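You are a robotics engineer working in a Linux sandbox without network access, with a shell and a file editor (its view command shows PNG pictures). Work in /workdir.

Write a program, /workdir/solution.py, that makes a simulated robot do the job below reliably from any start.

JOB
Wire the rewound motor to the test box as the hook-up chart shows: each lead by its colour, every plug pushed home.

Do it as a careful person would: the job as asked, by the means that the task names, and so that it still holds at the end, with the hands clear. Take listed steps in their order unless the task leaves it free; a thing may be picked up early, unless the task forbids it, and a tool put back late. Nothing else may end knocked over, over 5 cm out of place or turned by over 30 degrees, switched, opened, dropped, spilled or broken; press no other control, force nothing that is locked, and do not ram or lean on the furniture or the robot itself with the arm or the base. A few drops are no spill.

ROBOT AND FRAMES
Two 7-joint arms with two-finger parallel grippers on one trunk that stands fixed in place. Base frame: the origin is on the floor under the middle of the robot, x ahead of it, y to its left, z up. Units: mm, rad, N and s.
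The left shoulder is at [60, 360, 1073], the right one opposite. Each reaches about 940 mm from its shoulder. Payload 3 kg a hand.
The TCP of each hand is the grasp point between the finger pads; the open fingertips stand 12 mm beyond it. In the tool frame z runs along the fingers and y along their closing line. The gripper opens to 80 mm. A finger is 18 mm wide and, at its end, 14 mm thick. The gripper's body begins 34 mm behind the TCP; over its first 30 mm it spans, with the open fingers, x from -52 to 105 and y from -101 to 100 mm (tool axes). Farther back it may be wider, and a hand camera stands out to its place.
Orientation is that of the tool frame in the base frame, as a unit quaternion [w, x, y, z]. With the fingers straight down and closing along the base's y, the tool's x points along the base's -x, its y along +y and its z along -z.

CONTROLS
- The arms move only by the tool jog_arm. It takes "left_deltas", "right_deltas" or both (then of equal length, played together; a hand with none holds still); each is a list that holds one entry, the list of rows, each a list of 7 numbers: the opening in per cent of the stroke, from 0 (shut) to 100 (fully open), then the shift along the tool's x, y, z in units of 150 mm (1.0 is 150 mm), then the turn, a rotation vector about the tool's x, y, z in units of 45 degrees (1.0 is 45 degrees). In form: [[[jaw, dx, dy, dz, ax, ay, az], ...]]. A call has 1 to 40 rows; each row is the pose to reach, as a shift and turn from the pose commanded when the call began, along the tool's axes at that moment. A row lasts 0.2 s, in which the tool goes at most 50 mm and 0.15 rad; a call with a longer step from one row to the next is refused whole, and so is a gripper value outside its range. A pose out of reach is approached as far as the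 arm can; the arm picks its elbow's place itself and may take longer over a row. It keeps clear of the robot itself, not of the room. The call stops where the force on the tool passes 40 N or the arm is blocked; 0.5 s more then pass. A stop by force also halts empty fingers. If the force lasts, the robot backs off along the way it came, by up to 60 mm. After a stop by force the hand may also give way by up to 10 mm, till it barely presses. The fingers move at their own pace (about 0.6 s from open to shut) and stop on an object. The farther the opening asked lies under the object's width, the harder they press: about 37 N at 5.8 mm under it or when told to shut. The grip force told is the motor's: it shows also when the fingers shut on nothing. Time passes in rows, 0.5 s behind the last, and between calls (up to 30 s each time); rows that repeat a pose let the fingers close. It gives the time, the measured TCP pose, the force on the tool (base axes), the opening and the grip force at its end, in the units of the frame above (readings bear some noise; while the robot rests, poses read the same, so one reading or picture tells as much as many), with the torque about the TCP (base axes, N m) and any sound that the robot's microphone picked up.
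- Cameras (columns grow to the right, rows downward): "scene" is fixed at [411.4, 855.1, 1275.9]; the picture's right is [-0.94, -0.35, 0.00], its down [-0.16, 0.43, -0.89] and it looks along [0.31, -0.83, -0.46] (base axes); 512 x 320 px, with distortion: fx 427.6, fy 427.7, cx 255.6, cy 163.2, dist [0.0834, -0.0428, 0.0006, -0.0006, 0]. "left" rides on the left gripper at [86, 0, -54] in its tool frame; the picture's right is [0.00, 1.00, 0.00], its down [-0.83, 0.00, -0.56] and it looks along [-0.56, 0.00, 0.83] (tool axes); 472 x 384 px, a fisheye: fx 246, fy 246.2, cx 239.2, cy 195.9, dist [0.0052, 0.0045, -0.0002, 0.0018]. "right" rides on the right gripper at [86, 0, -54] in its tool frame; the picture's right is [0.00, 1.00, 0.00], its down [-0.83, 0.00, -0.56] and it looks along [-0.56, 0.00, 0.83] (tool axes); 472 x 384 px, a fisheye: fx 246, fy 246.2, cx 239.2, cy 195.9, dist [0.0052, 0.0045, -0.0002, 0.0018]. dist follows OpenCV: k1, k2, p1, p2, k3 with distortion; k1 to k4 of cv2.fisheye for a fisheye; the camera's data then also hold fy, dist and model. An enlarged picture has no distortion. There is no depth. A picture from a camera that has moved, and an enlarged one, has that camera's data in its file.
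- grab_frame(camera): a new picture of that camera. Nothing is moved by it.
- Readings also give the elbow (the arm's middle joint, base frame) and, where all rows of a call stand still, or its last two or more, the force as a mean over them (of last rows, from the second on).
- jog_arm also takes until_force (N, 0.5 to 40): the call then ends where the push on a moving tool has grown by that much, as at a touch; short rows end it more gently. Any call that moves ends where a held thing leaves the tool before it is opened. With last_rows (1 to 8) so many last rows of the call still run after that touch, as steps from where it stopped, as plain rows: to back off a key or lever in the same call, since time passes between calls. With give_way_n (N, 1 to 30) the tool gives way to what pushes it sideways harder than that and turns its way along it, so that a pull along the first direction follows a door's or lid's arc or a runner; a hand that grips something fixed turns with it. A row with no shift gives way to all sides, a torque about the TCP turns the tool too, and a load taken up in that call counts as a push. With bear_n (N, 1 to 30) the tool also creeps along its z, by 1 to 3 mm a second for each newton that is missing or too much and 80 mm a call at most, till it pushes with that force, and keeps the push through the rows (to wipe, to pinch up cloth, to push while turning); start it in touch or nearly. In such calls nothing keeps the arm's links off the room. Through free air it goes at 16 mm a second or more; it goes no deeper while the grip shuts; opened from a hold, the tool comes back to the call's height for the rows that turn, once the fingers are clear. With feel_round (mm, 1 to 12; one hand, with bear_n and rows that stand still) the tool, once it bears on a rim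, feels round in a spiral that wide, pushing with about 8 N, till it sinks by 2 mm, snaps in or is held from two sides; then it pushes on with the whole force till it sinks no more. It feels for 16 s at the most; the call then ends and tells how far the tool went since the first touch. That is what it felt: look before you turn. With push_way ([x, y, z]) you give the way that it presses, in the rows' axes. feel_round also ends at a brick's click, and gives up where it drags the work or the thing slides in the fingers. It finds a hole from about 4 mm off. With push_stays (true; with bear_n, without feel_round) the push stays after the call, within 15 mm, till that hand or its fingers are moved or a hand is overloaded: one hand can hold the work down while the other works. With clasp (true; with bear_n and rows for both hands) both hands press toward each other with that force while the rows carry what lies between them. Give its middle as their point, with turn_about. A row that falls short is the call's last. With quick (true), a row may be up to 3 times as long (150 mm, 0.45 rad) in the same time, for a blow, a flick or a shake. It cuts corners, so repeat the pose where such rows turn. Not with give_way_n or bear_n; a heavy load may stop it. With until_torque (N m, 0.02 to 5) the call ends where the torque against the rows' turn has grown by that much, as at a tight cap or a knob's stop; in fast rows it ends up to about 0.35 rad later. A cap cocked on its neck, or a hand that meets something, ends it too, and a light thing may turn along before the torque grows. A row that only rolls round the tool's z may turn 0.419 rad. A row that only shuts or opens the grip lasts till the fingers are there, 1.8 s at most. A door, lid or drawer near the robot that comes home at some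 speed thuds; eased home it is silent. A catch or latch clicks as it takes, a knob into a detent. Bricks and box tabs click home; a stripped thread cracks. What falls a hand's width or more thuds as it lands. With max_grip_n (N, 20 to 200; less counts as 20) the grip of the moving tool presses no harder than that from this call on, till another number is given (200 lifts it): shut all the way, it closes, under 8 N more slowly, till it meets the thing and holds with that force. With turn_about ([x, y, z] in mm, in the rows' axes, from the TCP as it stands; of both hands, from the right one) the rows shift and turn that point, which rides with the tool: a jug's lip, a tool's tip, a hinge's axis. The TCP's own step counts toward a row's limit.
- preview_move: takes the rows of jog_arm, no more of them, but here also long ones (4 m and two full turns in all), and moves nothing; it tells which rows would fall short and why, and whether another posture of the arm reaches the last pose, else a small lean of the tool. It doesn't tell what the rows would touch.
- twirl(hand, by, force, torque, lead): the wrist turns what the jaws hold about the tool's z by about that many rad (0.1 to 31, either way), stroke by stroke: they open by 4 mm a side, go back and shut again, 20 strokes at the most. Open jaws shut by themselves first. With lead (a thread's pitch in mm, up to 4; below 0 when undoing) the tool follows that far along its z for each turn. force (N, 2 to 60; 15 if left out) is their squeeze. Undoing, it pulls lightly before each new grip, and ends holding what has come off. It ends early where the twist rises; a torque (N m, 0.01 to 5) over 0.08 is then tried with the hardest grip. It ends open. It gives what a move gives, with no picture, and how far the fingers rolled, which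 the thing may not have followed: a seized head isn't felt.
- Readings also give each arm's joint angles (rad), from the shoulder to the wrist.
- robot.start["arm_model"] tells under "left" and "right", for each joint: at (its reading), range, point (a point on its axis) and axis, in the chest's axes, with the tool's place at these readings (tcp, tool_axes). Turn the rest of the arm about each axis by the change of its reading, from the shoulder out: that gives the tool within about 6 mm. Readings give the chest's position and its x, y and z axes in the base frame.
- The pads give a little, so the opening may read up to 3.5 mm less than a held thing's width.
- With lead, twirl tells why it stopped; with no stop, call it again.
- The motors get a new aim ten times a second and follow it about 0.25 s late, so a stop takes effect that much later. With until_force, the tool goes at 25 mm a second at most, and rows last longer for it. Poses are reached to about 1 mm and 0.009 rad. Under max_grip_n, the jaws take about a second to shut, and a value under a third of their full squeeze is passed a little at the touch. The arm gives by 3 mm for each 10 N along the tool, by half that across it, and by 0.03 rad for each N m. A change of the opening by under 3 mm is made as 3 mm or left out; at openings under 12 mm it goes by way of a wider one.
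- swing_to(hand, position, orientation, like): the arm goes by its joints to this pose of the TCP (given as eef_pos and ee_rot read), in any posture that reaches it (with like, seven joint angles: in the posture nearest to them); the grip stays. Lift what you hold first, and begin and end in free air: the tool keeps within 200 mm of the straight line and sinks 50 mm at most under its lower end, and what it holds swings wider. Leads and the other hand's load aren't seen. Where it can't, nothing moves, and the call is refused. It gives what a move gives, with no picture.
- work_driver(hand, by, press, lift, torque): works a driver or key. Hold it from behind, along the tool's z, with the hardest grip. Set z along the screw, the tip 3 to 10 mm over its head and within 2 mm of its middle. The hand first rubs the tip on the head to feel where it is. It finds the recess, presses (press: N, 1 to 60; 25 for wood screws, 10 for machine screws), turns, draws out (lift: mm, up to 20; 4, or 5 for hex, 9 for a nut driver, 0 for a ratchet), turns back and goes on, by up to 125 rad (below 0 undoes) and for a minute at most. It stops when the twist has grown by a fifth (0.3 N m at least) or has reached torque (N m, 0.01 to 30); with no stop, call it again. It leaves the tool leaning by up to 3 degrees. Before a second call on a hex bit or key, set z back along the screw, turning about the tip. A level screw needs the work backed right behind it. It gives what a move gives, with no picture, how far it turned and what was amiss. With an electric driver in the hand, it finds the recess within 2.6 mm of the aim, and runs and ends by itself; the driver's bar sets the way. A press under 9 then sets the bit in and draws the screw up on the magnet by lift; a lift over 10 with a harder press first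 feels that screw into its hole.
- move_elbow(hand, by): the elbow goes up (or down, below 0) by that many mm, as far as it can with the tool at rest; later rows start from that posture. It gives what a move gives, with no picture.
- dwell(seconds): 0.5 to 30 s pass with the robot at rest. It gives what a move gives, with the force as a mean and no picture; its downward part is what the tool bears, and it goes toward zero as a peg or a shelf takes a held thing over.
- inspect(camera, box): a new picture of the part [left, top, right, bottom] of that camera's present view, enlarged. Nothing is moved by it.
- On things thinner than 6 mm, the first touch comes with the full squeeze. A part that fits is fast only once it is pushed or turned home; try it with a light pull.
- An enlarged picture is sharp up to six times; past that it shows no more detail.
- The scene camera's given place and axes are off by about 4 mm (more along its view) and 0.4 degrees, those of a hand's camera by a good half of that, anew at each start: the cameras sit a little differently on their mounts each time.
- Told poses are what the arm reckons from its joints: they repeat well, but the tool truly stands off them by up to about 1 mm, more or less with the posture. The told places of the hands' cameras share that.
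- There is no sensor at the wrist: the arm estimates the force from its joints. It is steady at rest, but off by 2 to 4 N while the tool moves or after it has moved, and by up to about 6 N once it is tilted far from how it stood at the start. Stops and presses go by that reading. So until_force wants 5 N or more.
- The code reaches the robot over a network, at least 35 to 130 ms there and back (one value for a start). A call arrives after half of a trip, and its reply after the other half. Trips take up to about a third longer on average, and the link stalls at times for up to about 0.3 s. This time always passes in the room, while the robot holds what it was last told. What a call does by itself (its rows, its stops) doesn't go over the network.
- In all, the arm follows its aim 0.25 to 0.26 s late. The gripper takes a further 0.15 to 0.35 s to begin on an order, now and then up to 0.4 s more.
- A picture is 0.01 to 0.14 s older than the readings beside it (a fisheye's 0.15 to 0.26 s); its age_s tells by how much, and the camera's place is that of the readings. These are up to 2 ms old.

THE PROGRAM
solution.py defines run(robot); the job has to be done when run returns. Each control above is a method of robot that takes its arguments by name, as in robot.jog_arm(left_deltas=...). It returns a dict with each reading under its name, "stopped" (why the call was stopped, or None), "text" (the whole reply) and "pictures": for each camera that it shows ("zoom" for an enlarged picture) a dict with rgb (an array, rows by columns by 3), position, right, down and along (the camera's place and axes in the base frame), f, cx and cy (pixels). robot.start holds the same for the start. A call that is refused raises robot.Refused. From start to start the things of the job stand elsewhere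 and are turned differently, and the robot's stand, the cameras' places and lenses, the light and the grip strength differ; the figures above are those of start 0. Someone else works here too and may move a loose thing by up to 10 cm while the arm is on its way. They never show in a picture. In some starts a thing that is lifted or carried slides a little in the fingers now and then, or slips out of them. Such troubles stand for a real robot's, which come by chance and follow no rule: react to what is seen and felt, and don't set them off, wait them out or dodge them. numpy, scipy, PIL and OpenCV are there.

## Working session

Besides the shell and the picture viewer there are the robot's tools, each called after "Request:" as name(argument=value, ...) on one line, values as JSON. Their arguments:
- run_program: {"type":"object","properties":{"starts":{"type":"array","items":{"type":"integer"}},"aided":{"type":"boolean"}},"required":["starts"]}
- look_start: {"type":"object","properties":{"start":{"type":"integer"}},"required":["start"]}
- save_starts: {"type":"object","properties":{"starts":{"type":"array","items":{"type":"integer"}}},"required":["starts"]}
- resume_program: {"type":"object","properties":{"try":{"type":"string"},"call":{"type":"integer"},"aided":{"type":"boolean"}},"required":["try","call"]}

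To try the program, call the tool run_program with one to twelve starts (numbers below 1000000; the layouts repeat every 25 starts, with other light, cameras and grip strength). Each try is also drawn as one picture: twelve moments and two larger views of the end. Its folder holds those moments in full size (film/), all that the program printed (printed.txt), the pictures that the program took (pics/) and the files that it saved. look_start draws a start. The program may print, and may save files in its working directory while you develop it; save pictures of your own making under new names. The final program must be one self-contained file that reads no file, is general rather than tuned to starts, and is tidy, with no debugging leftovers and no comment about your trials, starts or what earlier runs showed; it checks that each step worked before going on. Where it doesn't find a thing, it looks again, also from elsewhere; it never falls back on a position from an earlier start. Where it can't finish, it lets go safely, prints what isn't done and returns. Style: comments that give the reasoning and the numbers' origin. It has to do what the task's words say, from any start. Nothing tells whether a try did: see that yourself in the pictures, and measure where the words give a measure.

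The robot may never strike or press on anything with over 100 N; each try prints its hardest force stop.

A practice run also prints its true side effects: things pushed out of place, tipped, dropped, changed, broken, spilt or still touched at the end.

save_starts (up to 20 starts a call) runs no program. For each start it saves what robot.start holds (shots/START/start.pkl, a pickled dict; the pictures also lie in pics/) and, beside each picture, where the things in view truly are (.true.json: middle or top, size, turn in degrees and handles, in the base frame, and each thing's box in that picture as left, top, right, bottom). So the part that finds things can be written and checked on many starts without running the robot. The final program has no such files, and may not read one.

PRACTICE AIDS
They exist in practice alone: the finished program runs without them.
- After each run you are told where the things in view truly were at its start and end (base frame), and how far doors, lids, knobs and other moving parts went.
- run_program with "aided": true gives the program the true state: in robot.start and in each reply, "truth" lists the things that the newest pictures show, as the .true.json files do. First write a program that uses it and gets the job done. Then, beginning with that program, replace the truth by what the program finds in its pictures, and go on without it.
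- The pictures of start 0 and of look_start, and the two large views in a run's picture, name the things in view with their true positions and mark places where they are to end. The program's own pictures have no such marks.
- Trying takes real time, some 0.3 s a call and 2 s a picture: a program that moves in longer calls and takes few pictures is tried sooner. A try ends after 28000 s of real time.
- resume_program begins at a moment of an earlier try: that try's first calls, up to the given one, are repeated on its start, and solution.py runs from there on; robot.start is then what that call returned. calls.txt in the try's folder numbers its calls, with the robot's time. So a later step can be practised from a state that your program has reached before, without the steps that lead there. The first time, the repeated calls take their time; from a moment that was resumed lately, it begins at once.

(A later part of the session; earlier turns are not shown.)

View /workdir/dev/m1.png

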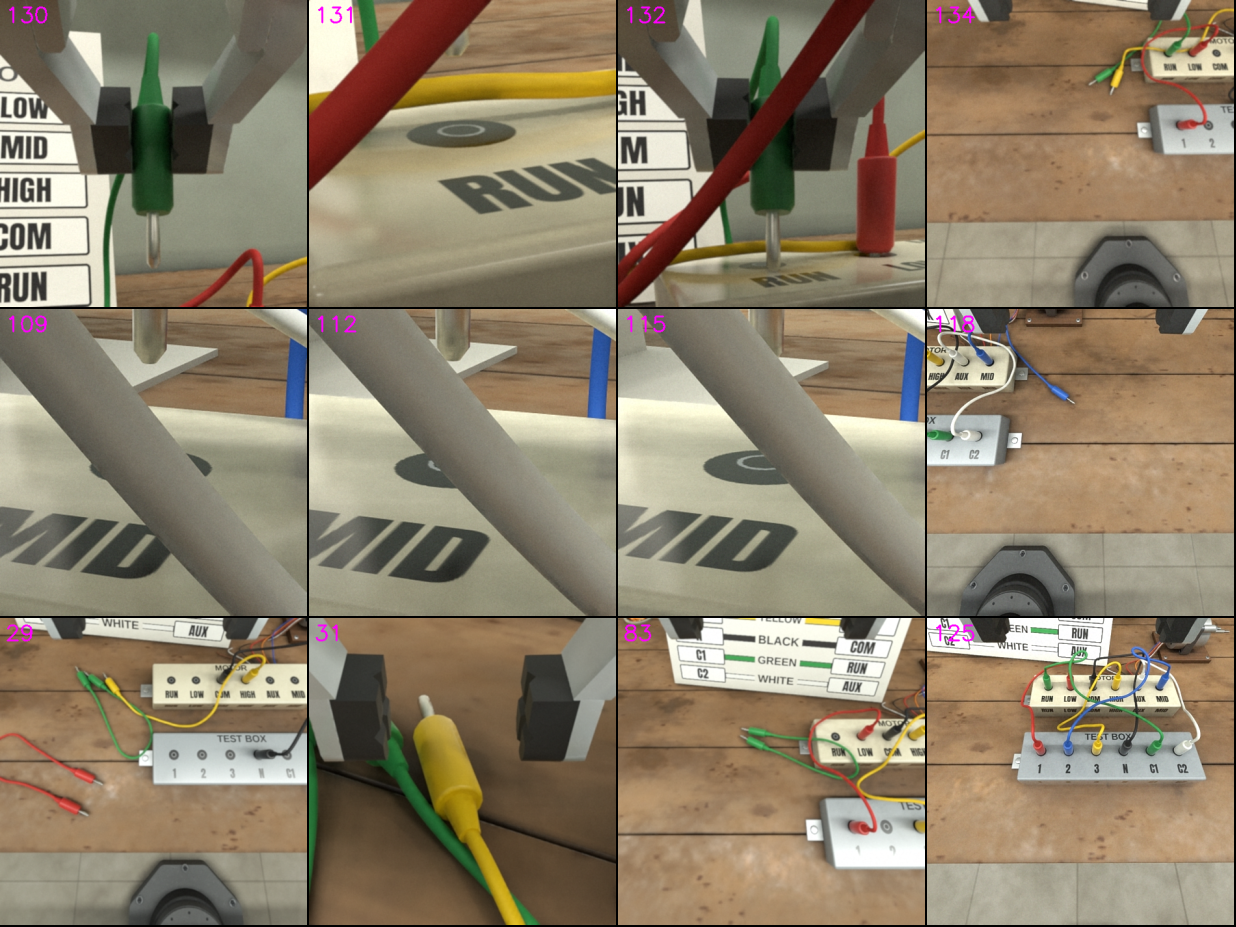

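```bash
cd /workdir/dev; ls; wc -l src/*; cat src/a_geo.py src/b_arm.py
```

```text
base.py
build.py
cam.py
dv.py
e1.py
e2.py
e3.py
e4.py
e5.py
e6.py
f_job_old.py
kin.py
lg.sh
lib.py
m1.png
m2.png
m3.png
mont.py
sh.py
show.py
spy.py
src
src_v1
src_v2
t1.py
t10.py
t11.py
t12.py
t13.py
t2.py
t3.py
t4.py
t5.py
t6.py
t7.py
t8.py
t9.py
  202 src/a_geo.py
  212 src/b_arm.py
  129 src/c_bench.py
  139 src/d_plugs.py
   79 src/e_fine.py
   57 src/f_grips.py
  183 src/g_insert.py
  309 src/h_job.py
   18 src/z_run.py
 1328 total
import cv2
import numpy as np
from scipy import ndimage
from scipy.spatial.transform import Rotation
import pickle, time  #DBG
np.set_printoptions(precision=2, suppress=True, linewidth=200)  #DBG

X, Y, Z = np.eye(3)


# ---------------------------------------------------------------- geometry

def norm(v):
    return np.linalg.norm(v, axis=-1)


def unit(v):
    v = np.asarray(v, float)
    return v / (norm(v)[..., None] + 1e-12)


def level(v):
    """The horizontal part of a vector."""
    return np.asarray(v, float) * (1, 1, 0)


def heading(degrees):
    a = np.radians(degrees)
    return np.stack([np.cos(a), np.sin(a), np.zeros_like(a)], -1)


def turn(axis, degrees):
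    return Rotation.from_rotvec(unit(axis) * np.radians(degrees)).as_matrix()


def rotvec(R):
    return Rotation.from_matrix(R).as_rotvec()


def frame(z, x):
    """The tool frame whose fingers point along z, with the camera on the side of x."""
    z = unit(z)
    x = unit(x - z * (x @ z))
    return np.column_stack([x, np.cross(z, x), z])


def ramp(value, zero, one):
    return np.clip((value - zero) / (one - zero), 0, 1)


# ---------------------------------------------------------------- the hand's shape (tool frame)

CAMERA = np.array([86.0, 0, -54])
CAMERA_AXES = np.array([[0, 1, 0], [-0.83, 0, -0.56], [-0.56, 0, 0.83]])     # right, down, along
FINGERTIP = 12.5


def block(x, y, z):
    """Points on the surface of a box, 11 mm apart at most, so that no plug slips between them."""
    lines = [np.linspace(a, b, int(np.ceil(abs(b - a) / 11)) + 1) for a, b in (x, y, z)]
    points = np.stack(np.meshgrid(*lines, indexing="ij"), -1)
    shell = np.ones(points.shape[:3], bool)
    shell[1:-1, 1:-1, 1:-1] = False
    return points[shell]


FINGER = block((-9, 9), (0, 14), (-34, FINGERTIP))
FINGER[:, 1] *= 1 + 0.8 * ramp(FINGER[:, 2], 0, -25)        # 14 mm thick at its end, 25 at its root
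RIGID_PARTS = [block((-21, 21), (-101, 101), (-56, -34)),                       # palm
               block((-30, 30), (-101, 101), (-105, -67)),                      # body
               block((-42, 42), (-42, 42), (-160, -116)),                       # wrist
               block((-52, -28), (-18, 18), (-80, -44)),                        # the camera's counterweight
               block((30, 75), (-5, 5), (-88, -78)),                            # its bracket
               CAMERA + block((-14, 14), (-10, 12), (-23, 0)) @ CAMERA_AXES]    # the camera


def hand_parts(opening):
    """The two fingers, then the rest of the hand."""
    finger = FINGER + (0, opening / 2, 0)
    return [finger, finger * (1, -1, 1), *RIGID_PARTS]


# ---------------------------------------------------------------- pictures

# In the plane of log red/green and log blue/green, where grey lies at the origin:
WOOD = (0.25, -0.29)
# Direction in degrees, and the strength of a pixel that is half lead and half background.
HUES = {"red": (-6, 0.45), "yellow": (-83, 0.58), "green": (-143, 0.28), "blue": (129, 0.24)}


class View:
    """A picture of a hand camera (fisheye) or an enlarged part of it (pinhole)."""

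    def __init__(self, pic, p, R, width):
        self.p, self.R, self.width = p, R, width        # how its hand stood
        self.pic = pic  #DBG
        self.rgb = np.ascontiguousarray(pic["rgb"])
        self.eye = np.array(pic["position"], float)
        # The axes are told with few digits; the nearest true rotation is better than they are.
        u, _, vt = np.linalg.svd(np.array([pic["right"], pic["down"], pic["along"]], float))
        self.axes = u @ vt
        self.focal = np.array([pic["f"], pic.get("fy", pic["f"])])
        self.centre = np.array([pic["cx"], pic["cy"]])
        self.fisheye = pic["dist"] if pic.get("model") == "fisheye" else None
        self.tones, self.maps, self.bench = None, {}, None

    def project(self, points):
        c = (np.asarray(points, float) - self.eye) @ self.axes.T
        if self.fisheye is None:
            scale = 1 / np.maximum(c[..., 2], 1e-3)
        else:
            r = norm(c[..., :2]) + 1e-9
            t = np.arctan2(r, c[..., 2])
            scale = t * np.polyval([*self.fisheye[::-1], 1], t * t) / r
        return c[..., :2] * scale[..., None] * self.focal + self.centre

    def ray(self, pixel):
        a = (np.asarray(pixel, float) - self.centre) / self.focal
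        if self.fisheye is None:
            return unit(np.concatenate([a, np.ones_like(a[..., :1])], -1)) @ self.axes
        t = r = norm(a)[..., None] + 1e-9
        for _ in range(5):
            t = r / np.polyval([*self.fisheye[::-1], 1], t * t)
        return np.concatenate([np.sin(t) * a / r, np.cos(t)], -1) @ self.axes

    def on_plane(self, pixel, z):
        d = self.ray(pixel)
        return self.eye + d * (z - self.eye[2]) / np.minimum(d[..., 2:], -1e-3)

    def sample(self, image, points):
        """Values of an image of this view at points in space; 0 outside it."""
        return sample(image, self.project(points))

    def colours(self):
        """Log brightness and chroma (log red/green, log blue/green), freed of exposure and colour cast."""
        if self.tones is None:
            c = np.log(cv2.GaussianBlur(self.rgb.astype(np.float32), (0, 0), 0.7) + 8)
            light, chroma = c.mean(-1), c[..., [0, 2]] - c[..., [1]]
            # The bench's wood fills most of a picture that looks down, and serves as the reference.
            some, wood = chroma[::4, ::4].reshape(-1, 2), np.array(WOOD)
            for reach in (0.25, 0.15, 0.1):
                near = some[norm(some - wood) < reach]
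                wood = np.median(near, 0) if len(near) else wood
            # Brightness is taken against the wood close by, since the arm casts shadows.
            weight = (norm(chroma - wood) < 0.1).astype(np.float32) + 1e-4
            around = cv2.blur(light * weight, (91, 91)) / cv2.blur(weight, (91, 91))
            self.tones = np.dstack([light - around, chroma - wood + WOOD]).astype(np.float32)
        return self.tones

    def likeness(self, colour):
        """For each pixel, from 0 to 1, how well it fits a lead of this colour (or the wood)."""
        if colour not in self.maps:
            light, a, b = np.moveaxis(self.colours(), -1, 0)
            if colour in HUES:
                (cos, sin, _), half = heading(HUES[colour][0]), HUES[colour][1]
                fit = ramp(a * cos + b * sin - np.abs(b * cos - a * sin), half - 0.12, half + 0.12)
            elif colour == "wood":
                fit = ramp(np.hypot(a - WOOD[0], b - WOOD[1]), 0.25, 0.15)
            else:
                shade = ramp(light, 0.15, -0.1) if colour == "black" else ramp(light, 0.12, 0.36)
                # Along the edge of a blue thing, blue and brown mix to grey.
                fit = ramp(np.hypot(a, b), 0.29, 0.17) * shade * (1 - cv2.dilate(self.likeness("blue"), np.ones((7, 7))))
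                fit = fit * self.outside(self.bench.solids, 7)       # the boxes and the motor are grey too
            own = [self.p + part @ self.R.T for part in hand_parts(self.width)[:3]]
            self.maps[colour] = (fit * self.outside(own, 9)).astype(np.float32)
        return self.maps[colour]

    def softened(self, colour, distance):
        """The likeness blurred by about 1 mm at that distance, so that a fit has one top and no plateau."""
        key = colour, max(round(0.9 * self.focal[0] / distance), 1)
        if key not in self.maps:
            # Close up, the gloss on a plug is a stripe of another colour, up to 4 mm wide; it is filled in.
            whole = cv2.morphologyEx(self.likeness(colour), cv2.MORPH_CLOSE, np.ones((5 * key[1] - 4,) * 2))
            self.maps[key] = cv2.GaussianBlur(whole, (0, 0), key[1] - 0.3)
        return self.maps[key]

    def outside(self, solids, margin):
        """1 outside the outlines of convex solids, each given as points."""
        mask = np.ones(self.rgb.shape[:2], np.uint8)
        for points in solids:
            points = points[unit(points - self.eye) @ self.axes[2] > 0.2]
            if len(points) > 2:
                cv2.fillConvexPoly(mask, cv2.convexHull(self.project(points).astype(np.int32)), 0)
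        return cv2.erode(mask, np.ones((margin, margin)))


def sample(image, pixels):
    flat = pixels.reshape(-1, 2).astype(np.float32)
    # cv2.remap takes maps of under 32768 columns, so the list is folded.
    folded = np.resize(flat, (len(flat) // 4096 + 1, min(len(flat), 4096), 2))
    out = cv2.remap(image, folded, None, cv2.INTER_LINEAR)
    return out.reshape(-1, *image.shape[2:])[:len(flat)].reshape(pixels.shape[:-1] + image.shape[2:])


def grid(x0, x1, y0, y1, z, step):
    """Points of a horizontal plane, indexed [x, y]."""
    gx, gy = np.meshgrid(np.arange(x0, x1, step), np.arange(y0, y1, step), indexing="ij")
    return np.stack([gx, gy, np.full(gx.shape, float(z))], -1)


def log(*a):  #DBG
    print(*[round(x, 2) if isinstance(x, (float, np.floating)) else x for x in a], flush=True)  #DBG


# ---------------------------------------------------------------- the arms

class Trouble(Exception):
    """A step did not work; the job looks afresh and goes on from what it sees."""


class Kinematics:
    """Forward and inverse kinematics of one arm, from the model that the robot gives."""

    def __init__(self, start, side):
        model, chest = start["arm_model"][side], np.array(start["chest position"])
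        self.zero, self.limits = np.array(model["at"]), np.array(model["range"])
        self.points, self.axes = np.array(model["point"]) + chest, unit(model["axis"])
        self.tcp, self.R = np.array(model["tcp"]) + chest, np.array(model["tool_axes"]).T
        self.shoulder = self.points[1]
        self.cross = [np.cross(np.eye(3), a) for a in self.axes]

    def forward(self, q):
        """TCP, tool frame, and each joint's point and axis, for a list of postures."""
        R, t = np.tile(np.eye(3), (len(q), 1, 1)), np.zeros((len(q), 3))
        points, axes = [], []
        for i, K in enumerate(self.cross):
            points.append(R @ self.points[i] + t)
            axes.append(R @ self.axes[i])
            a = (q[:, i] - self.zero[i])[:, None, None]
            R = R @ (np.eye(3) + np.sin(a) * K + (1 - np.cos(a)) * (K @ K))
            t = points[-1] - R @ self.points[i]
        return R @ self.tcp + t, R @ self.R, np.stack(points, 1), np.stack(axes, 1)

    def inverse(self, p, R, seeds, rounds=50):
        """Damped least squares from each seed; gives the postures and which of them get there."""
        q = np.array(seeds, float)
        for _ in range(rounds):
            at, Rt, points, axes = self.forward(q)
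            miss = np.hstack([(p - at) / 300, rotvec(R @ Rt.transpose(0, 2, 1))])
            Jt = np.concatenate([np.cross(axes, at[:, None] - points) / 300, axes], 2)
            step = (Jt @ np.linalg.solve(Jt.transpose(0, 2, 1) @ Jt + 2e-3 * np.eye(6), miss[..., None]))[..., 0]
            step *= np.minimum(1, 0.4 / (np.abs(step).max(1, keepdims=True) + 1e-9))
            q = np.clip(q + step, self.limits[:, 0] + 0.06, self.limits[:, 1] - 0.06)
        return q, norm(miss) < 1e-3


class Hand:
    """One arm with its gripper and camera."""

    def __init__(self, robot, side):
        self.robot, self.side = robot, side
        self.sign = 1 if side == "left" else -1
        self.kin = Kinematics(robot.start, side)
        self.heard = ""
        self.read(robot.start)
        # Rows count from the commanded pose. The measured one scatters round it by 0.5 mm,
        # too much for a pin's hole, so the commanded pose is kept here.
        self.aim, self.aim_R, self.jaw = self.p, self.R, min(self.width, 80.0)
        self.bench = None

    def read(self, reply):
        w, x, y, z = reply[self.side + "_ee_rot"]
        self.p, self.R = np.array(reply[self.side + "_eef_pos"]), Rotation.from_quat([x, y, z, w]).as_matrix()
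        self.q = np.array(reply[self.side + "_joint angles"])
        self.force = np.array(reply[self.side + "_force"])
        self.width = reply[self.side + "_grip_width"]
        self.stopped = reply["stopped"]
        self.listen(reply)
        self.time = reply["time_s"]  #DBG
        if self.stopped:  #DBG
            log("   stopped", self.side, self.p, self.stopped, self.force)  #DBG

    def listen(self, reply):
        """A plug snaps as it goes home and pops as it comes out."""
        self.heard += "".join(line for line in reply["text"].splitlines() if line.startswith("heard"))
        for line in reply["text"].split("\n"):  #DBG
            if line.startswith("heard"): log("   ", line)  #DBG

    def rows(self, poses, jaw=None, pressing=False, **options):
        """One jog_arm call through poses (TCP, frame) given in the base frame."""
        if jaw is not None:
            self.jaw = jaw
        rows = [[self.jaw / 0.8, *(self.aim_R.T @ (p - self.aim) / 150), *(rotvec(self.aim_R.T @ R) / (np.pi / 4))]
                for p, R in poses]
        self.read(self.robot.jog_arm(**{self.side + "_deltas": [np.array(rows).tolist()]}, **options))
        self.aim, self.aim_R = poses[-1]
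        astray = norm(self.p - self.aim) > 1.5 or norm(rotvec(self.R.T @ self.aim_R)) > 0.015
        if self.stopped or (astray and not pressing):
            self.aim, self.aim_R = self.p, self.R

    def line(self, p=None, R=None, step=30.0, hold=0, **options):
        """A straight move in rows of `step` mm and 0.12 rad at most; tells if it ran to its end."""
        p = self.aim if p is None else np.asarray(p, float)
        R = self.aim_R if R is None else R
        p0, R0, w = self.aim, self.aim_R, rotvec(self.aim_R.T @ R)
        n = int(max(1, np.ceil(norm(p - p0) / step), np.ceil(norm(w) / 0.12)))
        poses = [(p0 + (p - p0) * s, R0 @ Rotation.from_rotvec(w * s).as_matrix()) for s in np.arange(1, n + 1) / n]
        poses += poses[-1:] * hold
        for i in range(0, len(poses), 40):
            self.rows(poses[i:i + 40], **options)
            if self.stopped:
                return False
        return True

    def grip(self, jaw):
        """Opens or shuts the fingers to `jaw` mm; the call lasts till they are there."""
        self.line(jaw=jaw, hold=2, pressing=True)

    def swing(self, p, R, q):
        """A move by the joints, to the posture nearest to q; tells if the robot found a way."""
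        x, y, z, w = Rotation.from_matrix(R).as_quat().tolist()
        try:
            self.read(self.robot.swing_to(hand=self.side, position=p.tolist(), orientation=[w, x, y, z], like=q.tolist()))
        except self.robot.Refused as refusal:  #DBG
            log("   swing refused", refusal, p, q, self.q)  #DBG
            return False  #DBG
        except self.robot.Refused:
            return False
        self.aim, self.aim_R = self.p, self.R
        if self.stopped:
            raise Trouble(f"the {self.side} arm was stopped on its way")
        return True

    def posture(self, p, R, spare=10, roll=np.inf):
        """Easy joint angles for a pose, with `spare` mm of reach left and the last joint under `roll`; or None."""
        out = p - self.kin.shoulder
        if norm(out) > 945:
            return None
        # Both arms count their first joint inward. The elbow may swing aside, the wrist may be flipped.
        inward = -self.sign * np.arctan2(out[1], out[0])
        seeds = [self.q] + [(inward + swivel, 0.7, -swivel, 1.5, flip, 0.8, last) for last in (-3, -1.4, 0, 1.6)
                            for flip, swivel in ((0, 0), (0.7, 0.8), (-0.7, -0.8), (-1.1, 0.3), (-2.1, 0.4), (2.1, -0.4))]
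        q, ok = self.kin.inverse(p + spare * unit(out), R, seeds)
        q, ok = self.kin.inverse(p, R, q[ok], 12) if ok.any() else (q, ok)
        if not ok.any():
            return None
        q = q[ok]
        joints = self.kin.forward(q)[2]
        links = np.stack([joints[:, 3], (joints[:, 3] + joints[:, 5]) / 2, joints[:, 5], joints[:, 6]], 1)
        free = (self.bench.clearance(links).min(1) > 55) & (links[..., 2].min(1) > self.bench.table + 55) & (q[:, 6] < roll)
        cost = 0.25 * norm(q - self.q) + self.strain(q)
        return q[free][cost[free].argmin()] if free.any() else None

    def strain(self, q):
        """How awkward postures are: the elbow swung aside, the wrist twisted, a joint near its stop."""
        room = np.minimum(q - self.kin.limits[:, 0], self.kin.limits[:, 1] - q).min(-1)
        return np.abs(q[..., 2]) + 0.8 * np.abs(q[..., 4]) + 2 * ramp(room, 0.25, 0)

    def rise(self, height):
        """Lifts the TCP to a height. A cable may have fallen over the hand, so the first part is gentle."""
        for escape in (-X, self.sign * Y, -X):
            gentle = min(height, self.bench.table + 170) - self.aim[2]      # the cables' loops stand no higher
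            if gentle < 3 or self.line(self.aim + gentle * Z, step=5, until_force=14):
                if height < self.aim[2] + 3 or self.line(level(self.aim) + height * Z):
                    return
            if "left the tool" in self.stopped:
                raise Trouble("the plug has slipped out of the fingers")
            self.line(self.aim + 40 * escape - 8 * Z, step=5, until_force=14)
        raise Trouble(f"the {self.side} hand is caught")

    def travel(self, p, R, over, roll=np.inf):
        """Goes up till the hand is `over` mm above the table, across, and down to the pose."""
        def lifted(point, R):
            drop = (np.vstack(hand_parts(self.jaw)) @ R[2]).min()
            return level(point) + Z * max(point[2], self.bench.table + over - drop)

        self.rise(lifted(self.aim, self.aim_R)[2])
        for end in np.linspace(lifted(p, R), p, 4):
            goal = self.posture(end, R, 0, roll)
            if goal is not None:
                break
        else:
            raise Trouble("no posture reaches the place")
        # Left to itself the arm runs into its joints' stops in a large turn, and one long swing
        # strays too far. So the joints' way is cut into pieces, each put back on the straight line;
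        # nearer to the robot where the fingers point at it, or the wrist would meet the chart.
        start, first = self.p, self.q
        n = int(np.ceil(np.abs(goal - first).max() / 0.9))
        for s in np.arange(1, n) / n:
            q = first[None] + s * (goal - first)
            between = self.kin.forward(q)[1][0]
            at = lifted(start + s * (end - start), between) + 200 * min(between[0, 2], 0) * X
            q = self.kin.inverse(at, between, q)[0]
            at, between = self.kin.forward(q)[:2]
            self.swing(at[0], between[0], q[0])
        if not self.swing(end, R, goal) and np.abs(goal - self.q).max() < 1.2:
            self.line(end, R)
        there = norm(self.p - end) < 8 and norm(rotvec(self.R.T @ R)) < 0.15
        if there and norm(end - p) > 1:
            self.line(p, R)
        if not there or self.stopped or norm(self.p - p) > 8:
            raise Trouble(f"the {self.side} hand did not get there")

    def look(self, box=None):
        """A picture from the hand's camera, or an enlarged one of the part `box` of it."""
        if box is None:
            reply = self.robot.grab_frame(camera=self.side)
        else:
            reply = self.robot.inspect(camera=self.side, box=[int(v) for v in box])
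        self.listen(reply)
        view = View(reply["pictures"][self.side if box is None else "zoom"], self.p, self.R, self.width)
        view.bench = self.bench
        Hand.count = getattr(Hand, "count", 0) + 1  #DBG
        log("   picture", Hand.count, self.side, "t", self.time)  #DBG
        pickle.dump(dict(pic=view.pic, p=self.p, R=self.R, width=self.width, side=self.side, bench=self.bench and (self.bench.origin, self.bench.R, self.bench.plugged)), open(f"v{Hand.count:03d}.pkl", "wb"))  #DBG
        return view

    def zoom(self, points, margin):
        """An enlarged picture of the smallest square that holds the points, plus `margin` pixels."""
        c = ((np.reshape(points, (-1, 3)) - self.p) @ self.R - CAMERA) @ CAMERA_AXES.T
        uv = unit(c[:, :2]) * np.arctan2(norm(c[:, :2]), c[:, 2])[:, None] * 246 + (239, 196)
        half = np.clip(np.ptp(uv, axis=0).max() / 2 + margin, 39, 150)      # sharp up to six times
        middle = np.clip((uv.max(0) + uv.min(0)) / 2, half, np.array([472, 384]) - half)
        return self.look((*(middle - half), *(middle + half)))
```

```bash
cd /workdir/dev; cat src/c_bench.py src/d_plugs.py src/e_fine.py
```

```text
# ---------------------------------------------------------------- the bench

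PITCH, ROW_GAP = 40.0, 115.0        # between sockets, and between the two rows of six
SOCKET_RADIUS = 7.0                 # the dark collar round each hole
BOX_HEIGHT = 40.0
TEST, MOTOR = 0, 1                  # the near row and the far row
# Sockets in the bench's own axes, [row, column]; columns count from the robot's left.
SOCKETS = np.array([[[ROW_GAP * row, PITCH * (2.5 - column), 0] for column in range(6)] for row in (TEST, MOTOR)])


def brightness(rgb):
    """Log brightness: its differences do not depend on the exposure."""
    return np.log(rgb.astype(np.float32).mean(-1) + 8)


def find_sockets(view, z):
    """Finds the grid of twelve dark discs near height z. Gives its origin, its yaw and how well it fits."""
    plane = grid(450, 950, -400, 300, z, 1.0)
    image = view.sample(brightness(view.rgb), plane)
    r = norm(np.mgrid[-12:13, -12:13].T)
    disc = np.clip(r - SOCKET_RADIUS + 0.5, 0, 1).astype(np.float32)
    match = np.pad(cv2.matchTemplate(image, disc, cv2.TM_CCOEFF_NORMED), 12)
    slack = cv2.dilate(match, np.ones((3, 3)))
    best = (-1,)
    for yaw in range(-12, 13, 2):
        for scale in np.arange(0.86, 1.15, 0.02):       # the grid looks larger if it is higher than z
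            offsets = np.rint(scale * SOCKETS.reshape(-1, 3) @ turn(Z, yaw).T)[:, :2].astype(int)
            total = sum(np.roll(slack, -o, (0, 1)) for o in offsets) / 12
            if total.max() > best[0]:
                best = total.max(), offsets + np.unravel_index(total.argmax(), total.shape)
    seen, fits = [], []
    for i, j in np.clip(best[1], 4, np.array(match.shape) - 5):
        patch = match[i - 4:i + 5, j - 4:j + 5]
        peak = np.maximum(patch - 0.8 * patch.max(), 1e-6)
        seen.append(plane[i, j] + [*(np.array(ndimage.center_of_mass(peak)) - 4), 0])
        fits.append(patch.max())
    # As complex numbers, seen = origin + factor * model; the factor holds both yaw and scale.
    model, seen = (np.reshape(a, (-1, 3)) @ (1, 1j, 0) for a in (SOCKETS, seen))
    factor, origin = np.linalg.lstsq(np.column_stack([model, np.ones(12)]), seen, rcond=None)[0]
    log("grid", best[0], min(fits), abs(factor), np.abs(origin + factor * model - seen).max())  #DBG
    origin = view.eye + (np.array([origin.real, origin.imag, z]) - view.eye) / abs(factor)
    return origin, np.degrees(np.angle(factor)), min(fits)


def box_distance(points, low, high):
    d = np.maximum(np.subtract(low, points), np.subtract(points, high))
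    return norm(np.maximum(d, 0)) + np.minimum(d.max(-1), 0)


class Bench:
    """Where the fixed things are, and which sockets hold a plug."""

    # Corners in the bench's axes (origin: the middle of the test row, on the box's top).
    BOXES = [((ROW_GAP * row - 38, -128, -40), (ROW_GAP * row + 30, 128, 0)) for row in (TEST, MOTOR)]
    TABS = [((ROW_GAP * row - 18, -148, -40), (ROW_GAP * row + 10, 148, -35)) for row in (TEST, MOTOR)]
    # The motor is bolted down behind its terminal box, its thin wires run in between.
    MOTOR_PARTS = [((210, -260, -40), (310, -140, -20)), ((208, -240, -40), (312, -155, 80)),
                   ((250, -300, -40), (270, -155, 35)), ((140, -170, -40), (270, -10, 0))]

    def __init__(self, origin, yaw):
        self.origin, self.R = origin, turn(Z, yaw)
        self.table = origin[2] - BOX_HEIGHT
        self.plugged, self.leads = np.zeros((2, 6), bool), {}
        self.map = grid(*(origin[0] + np.array([-260, 460])), *(origin[1] + np.array([-700, 700])), self.table, 4.0)
        self.chart = np.full(self.map.shape[:2], 999, np.float32)       # distance to the chart's foot
        self.solids = [origin + block(*zip(low, high)) @ self.R.T for low, high in self.BOXES + self.TABS + self.MOTOR_PARTS[:3]]

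    def socket(self, row, column):
        return self.origin + self.R @ SOCKETS[row, column]

    def local(self, points):
        return (points - self.origin) @ self.R

    def cell(self, image, points):
        """Values of an image laid out like self.map, under points."""
        ij = np.clip((points[..., :2] - self.map[0, 0, :2]) / 4.0, 0, np.array(image.shape) - 1)
        return sample(image, ij[..., ::-1])

    def floor(self, points):
        """Height of the table or the box under points."""
        flat = level(self.local(points)) - 10 * Z
        on_box = np.min([box_distance(flat, *box) for box in self.BOXES], 0) < 0
        return self.table + BOX_HEIGHT * on_box

    def to_seated(self, points, skip=None):
        """Distance from points to the nearest plug that sits in a socket; it stands 40 mm high."""
        b, d = self.local(points), 999.0
        for row, column in np.argwhere(self.plugged):
            if (row, column) != skip:
                off = b - SOCKETS[row, column]
                d = np.minimum(d, np.hypot(norm(off[..., :2]), np.maximum(off[..., 2] - 40, 0)) - 6)
        return d

    def clearance(self, points, skip=None):
        """Distance from points to the nearest fixed thing above the table, or to a seated plug."""
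        d = np.min([box_distance(self.local(points), *box) for box in self.BOXES + self.TABS + self.MOTOR_PARTS], 0)
        # The chart leans back by more than one in five.
        chart = self.cell(self.chart, points - 0.2 * (points[..., 2:] - self.table) * X)
        return np.minimum(np.minimum(d, chart), self.to_seated(points, skip))

    def note_leads(self, views):
        """Brings the map of where each lead lies up to date, as far as the pictures reach."""
        points = self.map + 4 * Z
        shown = np.min([view.sample(np.ones(view.rgb.shape[:2], np.float32), points) for view in views], 0) > 0.99
        for colour in (*HUES, "black", "white"):
            there = np.min([view.sample(cv2.dilate(view.likeness(colour), np.ones((3, 3))), points) for view in views], 0) > 0.6
            self.leads[colour] = np.where(shown, there, self.leads.get(colour, False))

    def free_room(self, points, colour):
        """Distance from points on the table to the leads of other colours."""
        taken = np.any([there for other, there in self.leads.items() if other != colour], 0)
        return self.cell(4 * ndimage.distance_transform_edt(~taken).astype(np.float32), points)

    def find_chart(self, views):
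        """Marks the large white thing behind the boxes, and all that lies behind it, as taken."""
        taken = np.zeros(self.chart.shape, np.uint8)
        for view in views:
            white = (self.local(self.map)[..., 0] > ROW_GAP + 30) & (view.sample(view.likeness("white"), self.map) > 0.5)
            # Closing fills the print in, opening takes the white lead out.
            white = ndimage.binary_opening(ndimage.binary_closing(white, np.ones((3, 3))), np.ones((6, 6)))
            labels, count = ndimage.label(white)
            for label in range(1, count + 1):
                if (labels == label).sum() > 300:
                    taken[labels == label] = 1
        if taken.any():
            cv2.fillConvexPoly(taken, cv2.convexHull(cv2.findNonZero(taken)), 1)
            self.chart = 4 * ndimage.distance_transform_edt(np.maximum.accumulate(taken, 0) == 0).astype(np.float32) - 6


# ---------------------------------------------------------------- finding loose plugs

# A plug, measured from the tip of its pin: pin to 16 mm (4 thick), body to 46 mm (12 thick),
# tail to 56 mm (7 to 5.5 thick). A 4 mm cable, 300 mm long, follows.
PIN, BODY_END, TAIL_END = 16.0, 46.0, 56.0
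BODY_MIDDLE, BODY_RADIUS = 31.0, 6.0


def probes(*groups):
    """Rows of (along, across, weight); the weight of a group is shared among its points."""
    return np.array([(s, w, weight / len(along) / len(across))
                     for weight, along, across in groups for s in along for w in across])


# The lead's colour is looked for where the weight is positive, and must be absent elsewhere.
PLUG_PROBES = probes((0.7, (18, 22, 26, 31, 36, 40, 44), (-4.3, 0, 4.3)), (0.15, (48, 51, 54), (-1.5, 1.5)),
                     (0.15, (59, 63, 67), (0,)), (-0.5, (18, 24, 31, 38, 44), (-8, 8)), (-0.2, (49, 53), (-5.3, 5.3)),
                     (-0.25, (7, 10, 13), (-4.3, 4.3)), (-0.15, (-4, -8, -12), (0,)))
CABLE_PROBES = probes((1.0, np.linspace(19, 43, 7), (-0.7, 0.7)), (-1.0, (19, 25, 31, 37, 43), (-6, 6)))


class Plug:
    """A loose plug; or, with the cable's probes, a stretch of cable to be taken like one."""

    def __init__(self, colour, middle, axis, score=1.0, probes=PLUG_PROBES):
        self.colour, self.middle, self.axis = colour, middle, axis      # axis: toward the tip
        self.score, self.probes = score, probes

    def at(self, s):
        """The point of the axis s mm behind the tip."""
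        return self.middle + self.axis * (BODY_MIDDLE - s)

    def __repr__(self):  #DBG
        return f"<{self.colour} {self.middle.round(1)} yaw {np.degrees(np.arctan2(self.axis[1], self.axis[0])):.0f} dip {np.degrees(np.arcsin(-self.axis[2])):.0f} s {self.score:.2f}>"  #DBG


def plug_score(view, colour, middles, axes, probes=PLUG_PROBES):
    """How well plugs at these poses fit a picture; 1 at best."""
    across = unit(np.cross(axes, middles - view.eye))
    s, w, weight = probes.T
    points = middles[:, None] + axes[:, None] * (BODY_MIDDLE - s)[:, None] + across[:, None] * w[:, None]
    return view.sample(view.softened(colour, norm(middles[0] - view.eye)), points) @ weight


def climb(score, start, spread, rounds=14, count=120):
    """Seeks the highest score near `start`, by random tries whose scatter shrinks round the best."""
    rng = np.random.default_rng(0)
    best, spread = np.array(start, float), np.array(spread, float)
    cover = np.diag(spread ** 2)
    for _ in range(rounds):
        tries = rng.multivariate_normal(best, cover, count, method="cholesky")
        tries[0] = best
        top = tries[np.argsort(-score(tries))[:count // 8]]
        cover = 0.4 * cover + 0.6 * (top - best).T @ (top - best) / len(top)
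        best = top[:len(top) // 2].mean(0)
    return best, float(score(best[None])[0])


def pointing(yaw, dip):
    return heading(yaw) * np.cos(np.radians(dip))[..., None] - Z * np.sin(np.radians(dip))[..., None]


def fit_plug(bench, views, colour, middle, axis, spread=3.0):
    """The pose of a loose plug near a guess, from pictures taken at different places."""
    def score(t):
        middles, axes = t[:, :3], pointing(t[:, 3], t[:, 4])
        fit = np.mean([plug_score(view, colour, middles, axes) for view in views], 0)
        # It can't sink into what it lies on, and it most likely lies flat on it.
        lift = middles[:, 2] - bench.floor(middles) - BODY_RADIUS
        sunk = np.maximum(15 * np.abs(axes[:, 2]) - lift - 3, 0)
        return fit - 0.02 * sunk - 0.04 * np.tanh(np.abs(lift) / 8) - 0.04 * np.tanh(np.abs(t[:, 4]) / 15)

    guess = (*middle, np.degrees(np.arctan2(axis[1], axis[0])), np.degrees(np.arcsin(-axis[2])))
    t, best = climb(score, guess, (spread, spread, spread, 6, 6))
    rest = bench.floor(t[:3]) + BODY_RADIUS
    if abs(t[2] - rest) < 6 and abs(t[4]) < 12:         # within the pictures' doubt of lying flat
        way = t[:3] - np.mean([view.eye for view in views], 0)
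        t = np.array([*(t[:3] + way * (rest - t[2]) / way[2]), t[3], 0])
    return Plug(colour, t[:3], pointing(t[3], t[4]), best)


def find_plugs(bench, views, colour):
    """All loose plugs of a colour that both pictures show, the clearest first."""
    up, yaw, dip, shift = (a.ravel() for a in np.meshgrid(
        np.arange(0, 70, 8.0), np.arange(0, 360, 12.0), (0.0, 25.0, 50.0), (-6.0, 0.0, 6.0)))
    axes, guesses = pointing(yaw, dip), []
    for view in views:
        # Plug bodies are the spots where the colour fills a disc too wide for a cable.
        plane = grid(*(bench.origin[0] + np.array([-220, 400])), view.eye[1] - 380, view.eye[1] + 380, bench.table + 6, 2.0)
        seen = view.sample(view.likeness(colour), plane)
        spot = cv2.GaussianBlur(seen, (0, 0), 2) - cv2.GaussianBlur(seen, (0, 0), 7)
        peaks = np.argwhere((spot == cv2.dilate(spot, np.ones((7, 7)))) & (spot > 0.25))
        for i, j in sorted(peaks.tolist(), key=lambda ij: -spot[ij[0], ij[1]])[:30]:
            # The spot gives a ray; the height on it and the plug's direction are tried out.
            way = view.eye - plane[i, j]
            middles = plane[i, j] + way * (up / way[2])[:, None] + axes * shift[:, None]
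            fit = np.mean([plug_score(v, colour, middles, axes) for v in views], 0) - 0.001 * dip
            fit -= (bench.to_seated(middles) < 14) | (bench.cell(bench.chart, middles) < 0)
            for k in {fit.argmax(), (fit - dip - up).argmax()}:         # the best of all, and the best on the table
                guesses.append((fit[k], middles[k], axes[k]))
    tried, plugs = [], []
    for fit, middle, axis in sorted(guesses, key=lambda g: -g[0]):
        if fit > 0.3 and len(tried) < 8 and all(norm(middle - p.middle) + 20 * norm(axis - p.axis) > 11 for p in tried):
            tried.append(fit_plug(bench, views, colour, middle, axis))
    for plug in sorted(tried, key=lambda p: -p.score):
        if plug.score > 0.66 and bench.to_seated(plug.middle) > 10 and all(norm(plug.middle - p.middle) > 13 for p in plugs):
            plugs.append(plug)
    return plugs


def find_cable(bench, views, colour):
    """Straight stretches of a colour's cable that lie flat on the table or on a box, the clearest first."""
    points = grid(*(bench.origin[0] + np.array([-150, 330])), views[0].eye[1] - 330, views[0].eye[1] + 330, 0, 2.0).reshape(-1, 3)
    points[:, 2] = bench.floor(points) + 2
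    points = points[np.min([view.sample(view.likeness(colour), points) for view in views], 0) > 0.5]
    points = points[bench.clearance(points) > 1]
    stretches = []
    if len(points):
        middles, axes = np.repeat(points, 18, 0), np.tile(heading(np.arange(0, 180, 10.0)), (len(points), 1))
        fit = np.min([plug_score(view, colour, middles, axes, CABLE_PROBES) for view in views], 0)
        for k in np.argsort(-fit)[:np.sum(fit > 0.4)]:
            if len(stretches) < 12 and all(norm(middles[k] - other.middle) > 30 for other in stretches):
                stretches.append(Plug(colour, middles[k], axes[k], fit[k], CABLE_PROBES))
    return stretches


def refit_plug(view, plug):
    """The plug's place and heading anew from one close picture; its height and dip are kept."""
    yaw, dip = np.degrees(np.arctan2(plug.axis[1], plug.axis[0])), np.degrees(np.arcsin(-plug.axis[2]))

    def score(t):
        fit = plug_score(view, plug.colour, plug.middle + level(t), pointing(yaw + t[:, 2], np.full(len(t), dip)), plug.probes)
        return fit - 0.003 * norm(level(t))     # a cable fits as well anywhere along it

    tries = np.stack(np.meshgrid(np.arange(-15, 16, 3.0), np.arange(-15, 16, 3.0), np.arange(-20, 21, 10.0)), -1).reshape(-1, 3)
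    t, best = climb(score, tries[score(tries).argmax()], (2, 2, 5))
    return Plug(plug.colour, plug.middle + level(t), pointing(yaw + t[2], dip), best, plug.probes)


# ---------------------------------------------------------------- measuring close up

def slopes(view, blur):
    """How sharply the colour changes along the picture's rows and along its columns."""
    c = cv2.GaussianBlur(np.sqrt(view.rgb.astype(np.float32)), (0, 0), blur)
    # The root keeps one glaring edge from outvoting many faint ones.
    return [np.sqrt(blur * norm(cv2.Sobel(c, -1, dx, 1 - dx)) + 0.3) for dx in (1, 0)]


def outline(eye_along, eye_off):
    """Points (along, across, toward the eye) on a plug's sides and on its ends, as seen from an eye."""
    sides = [(s, side * r, r * r / eye_off) for side in (-1, 1) for s, r in
             [(s, 1.9) for s in np.arange(3, 15.0)] + [(s, 5.95) for s in np.arange(18, 45, 2.0)]
             + [(s, np.interp(s, (BODY_END, TAIL_END), (3.5, 2.75))) for s in np.arange(47, 56, 2.0)]]
    ends = []
    # Each end is chamfered: of its two rims, the one that looks farthest out makes the outline.
    for way, rims, across in ((-1, ((0, 0.9), (1.2, 1.6), (2.2, 1.9)), np.linspace(-0.7, 0.7, 5)),
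                              (-1, ((PIN, 5.0), (PIN + 1, 6.0)), np.outer((-1, 1), np.linspace(2.7, 4.7, 6)).ravel()),
                              (1, ((BODY_END, 5.0), (BODY_END - 1, 6.0)), np.outer((-1, 1), np.linspace(3.9, 4.8, 5)).ravel()),
                              (1, ((TAIL_END, 2.75),), (-2.5, -2.3, 2.3, 2.5))):
        for w in across:
            choices = [(s, w, m * np.sqrt(r * r - w * w)) for s, r in rims for m in (-1, 1)]
            ends.append(max(choices, key=lambda c: way * (c[0] - eye_along) / (eye_off - c[2])))
    return np.array(sides), np.array(ends)


def measure_held(view, tip, axis, doubt=1.0):
    """Fits the outline of the plug in the fingers. Tip and axis are in the tool frame, as guess and as result."""
    eye = (view.eye - view.p) @ view.R
    toward = unit((eye - tip) - axis * ((eye - tip) @ axis))
    across = np.cross(axis, toward)
    parts = outline((tip - eye) @ axis, (eye - tip) @ toward)
    # Unknowns: the shift (3), two tilts, and the width, which varies as the faceted body is rolled.
    spread = np.array([2.5 * doubt, 2.0, 2.0, 1.0 * doubt, 1.0, 0.015])

    def pose(t):
        middle = tip - 36 * axis + t[:, :1] * axis + t[:, 1:2] * across + t[:, 2:3] * toward
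        return middle, unit(axis + np.radians(t[:, 3:4]) * toward + np.radians(t[:, 4:5]) * across)

    def edges(t, images):
        middle, a = pose(t)
        w = unit(np.cross(a, toward))
        total = 0
        for part, image in zip(parts, images):
            radial = part[:, 1:2] * w[:, None] + part[:, 2:3] * np.cross(w, a)[:, None]
            points = middle[:, None] + (36 - part[:, :1]) * a[:, None] + radial * (1 + t[:, None, 5:])
            total = total + view.sample(image, view.p + points @ view.R.T).mean(1)
        return total - np.log1p((t / spread) ** 2) @ (0.05, 0.05, 0.05, 0.2, 0.05, 0.1)

    pixel = norm(eye - tip) / view.focal[0]
    coarse, fine = slopes(view, 0.45 / pixel), slopes(view, 1.5)
    shifts = np.array([(a, b, 0, c, 0, 0) for a in np.linspace(-3, 3, 25) for b in np.linspace(-2.5, 2.5, 21)
                       for c in (-2, 0, 2)]) * spread
    starts = shifts[np.argsort(-edges(shifts, coarse))[:12:3]]
    found = [climb(lambda t: edges(t, coarse), t, spread * 0.5, 8)[0] for t in starts]
    t, fit = max((climb(lambda t: edges(t, fine), t, spread * 0.25, 30) for t in found), key=lambda f: f[1])
    middle, a = pose(t[None])
    log("   held", t, "fit", fit, "base", float(fine[0].mean() + fine[1].mean()), "tip", middle[0] + 36 * a[0])  #DBG
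    return middle[0] + 36 * a[0], a[0], fit - fine[0].mean() - fine[1].mean()


def measure_socket(view, guess):
    """The middle of the dark collar near `guess`, and how clear its edge is."""
    rim = heading(np.arange(0, 360, 6.0))

    def contrast(centres, image, gap):
        at = view.project(centres[:, None] + SOCKET_RADIUS * rim)
        along = np.roll(at, 1, 1) - np.roll(at, -1, 1)
        out = unit(along[..., ::-1] * (1, -1))
        out *= np.sign(np.sum(out * (at - at.mean(1, keepdims=True)), -1, keepdims=True))
        return np.tanh((sample(image, at + gap * out) - sample(image, at - gap * out)) / 40).mean(1)

    coarse, fine = (cv2.GaussianBlur(view.rgb.astype(np.float32).mean(-1), (0, 0), blur) for blur in (4.0, 1.5))
    steps = np.arange(-8, 8.1, 1.0)
    centres = guess + np.stack(np.meshgrid(steps, steps, steps), -1).reshape(-1, 3)
    centre = climb(lambda c: contrast(c, coarse, 4.0), centres[contrast(centres, coarse, 6.0).argmax()], (1, 1, 1), 10)[0]
    return climb(lambda c: contrast(c, fine, 1.0), centre, (0.3, 0.3, 0.3), 20)
```

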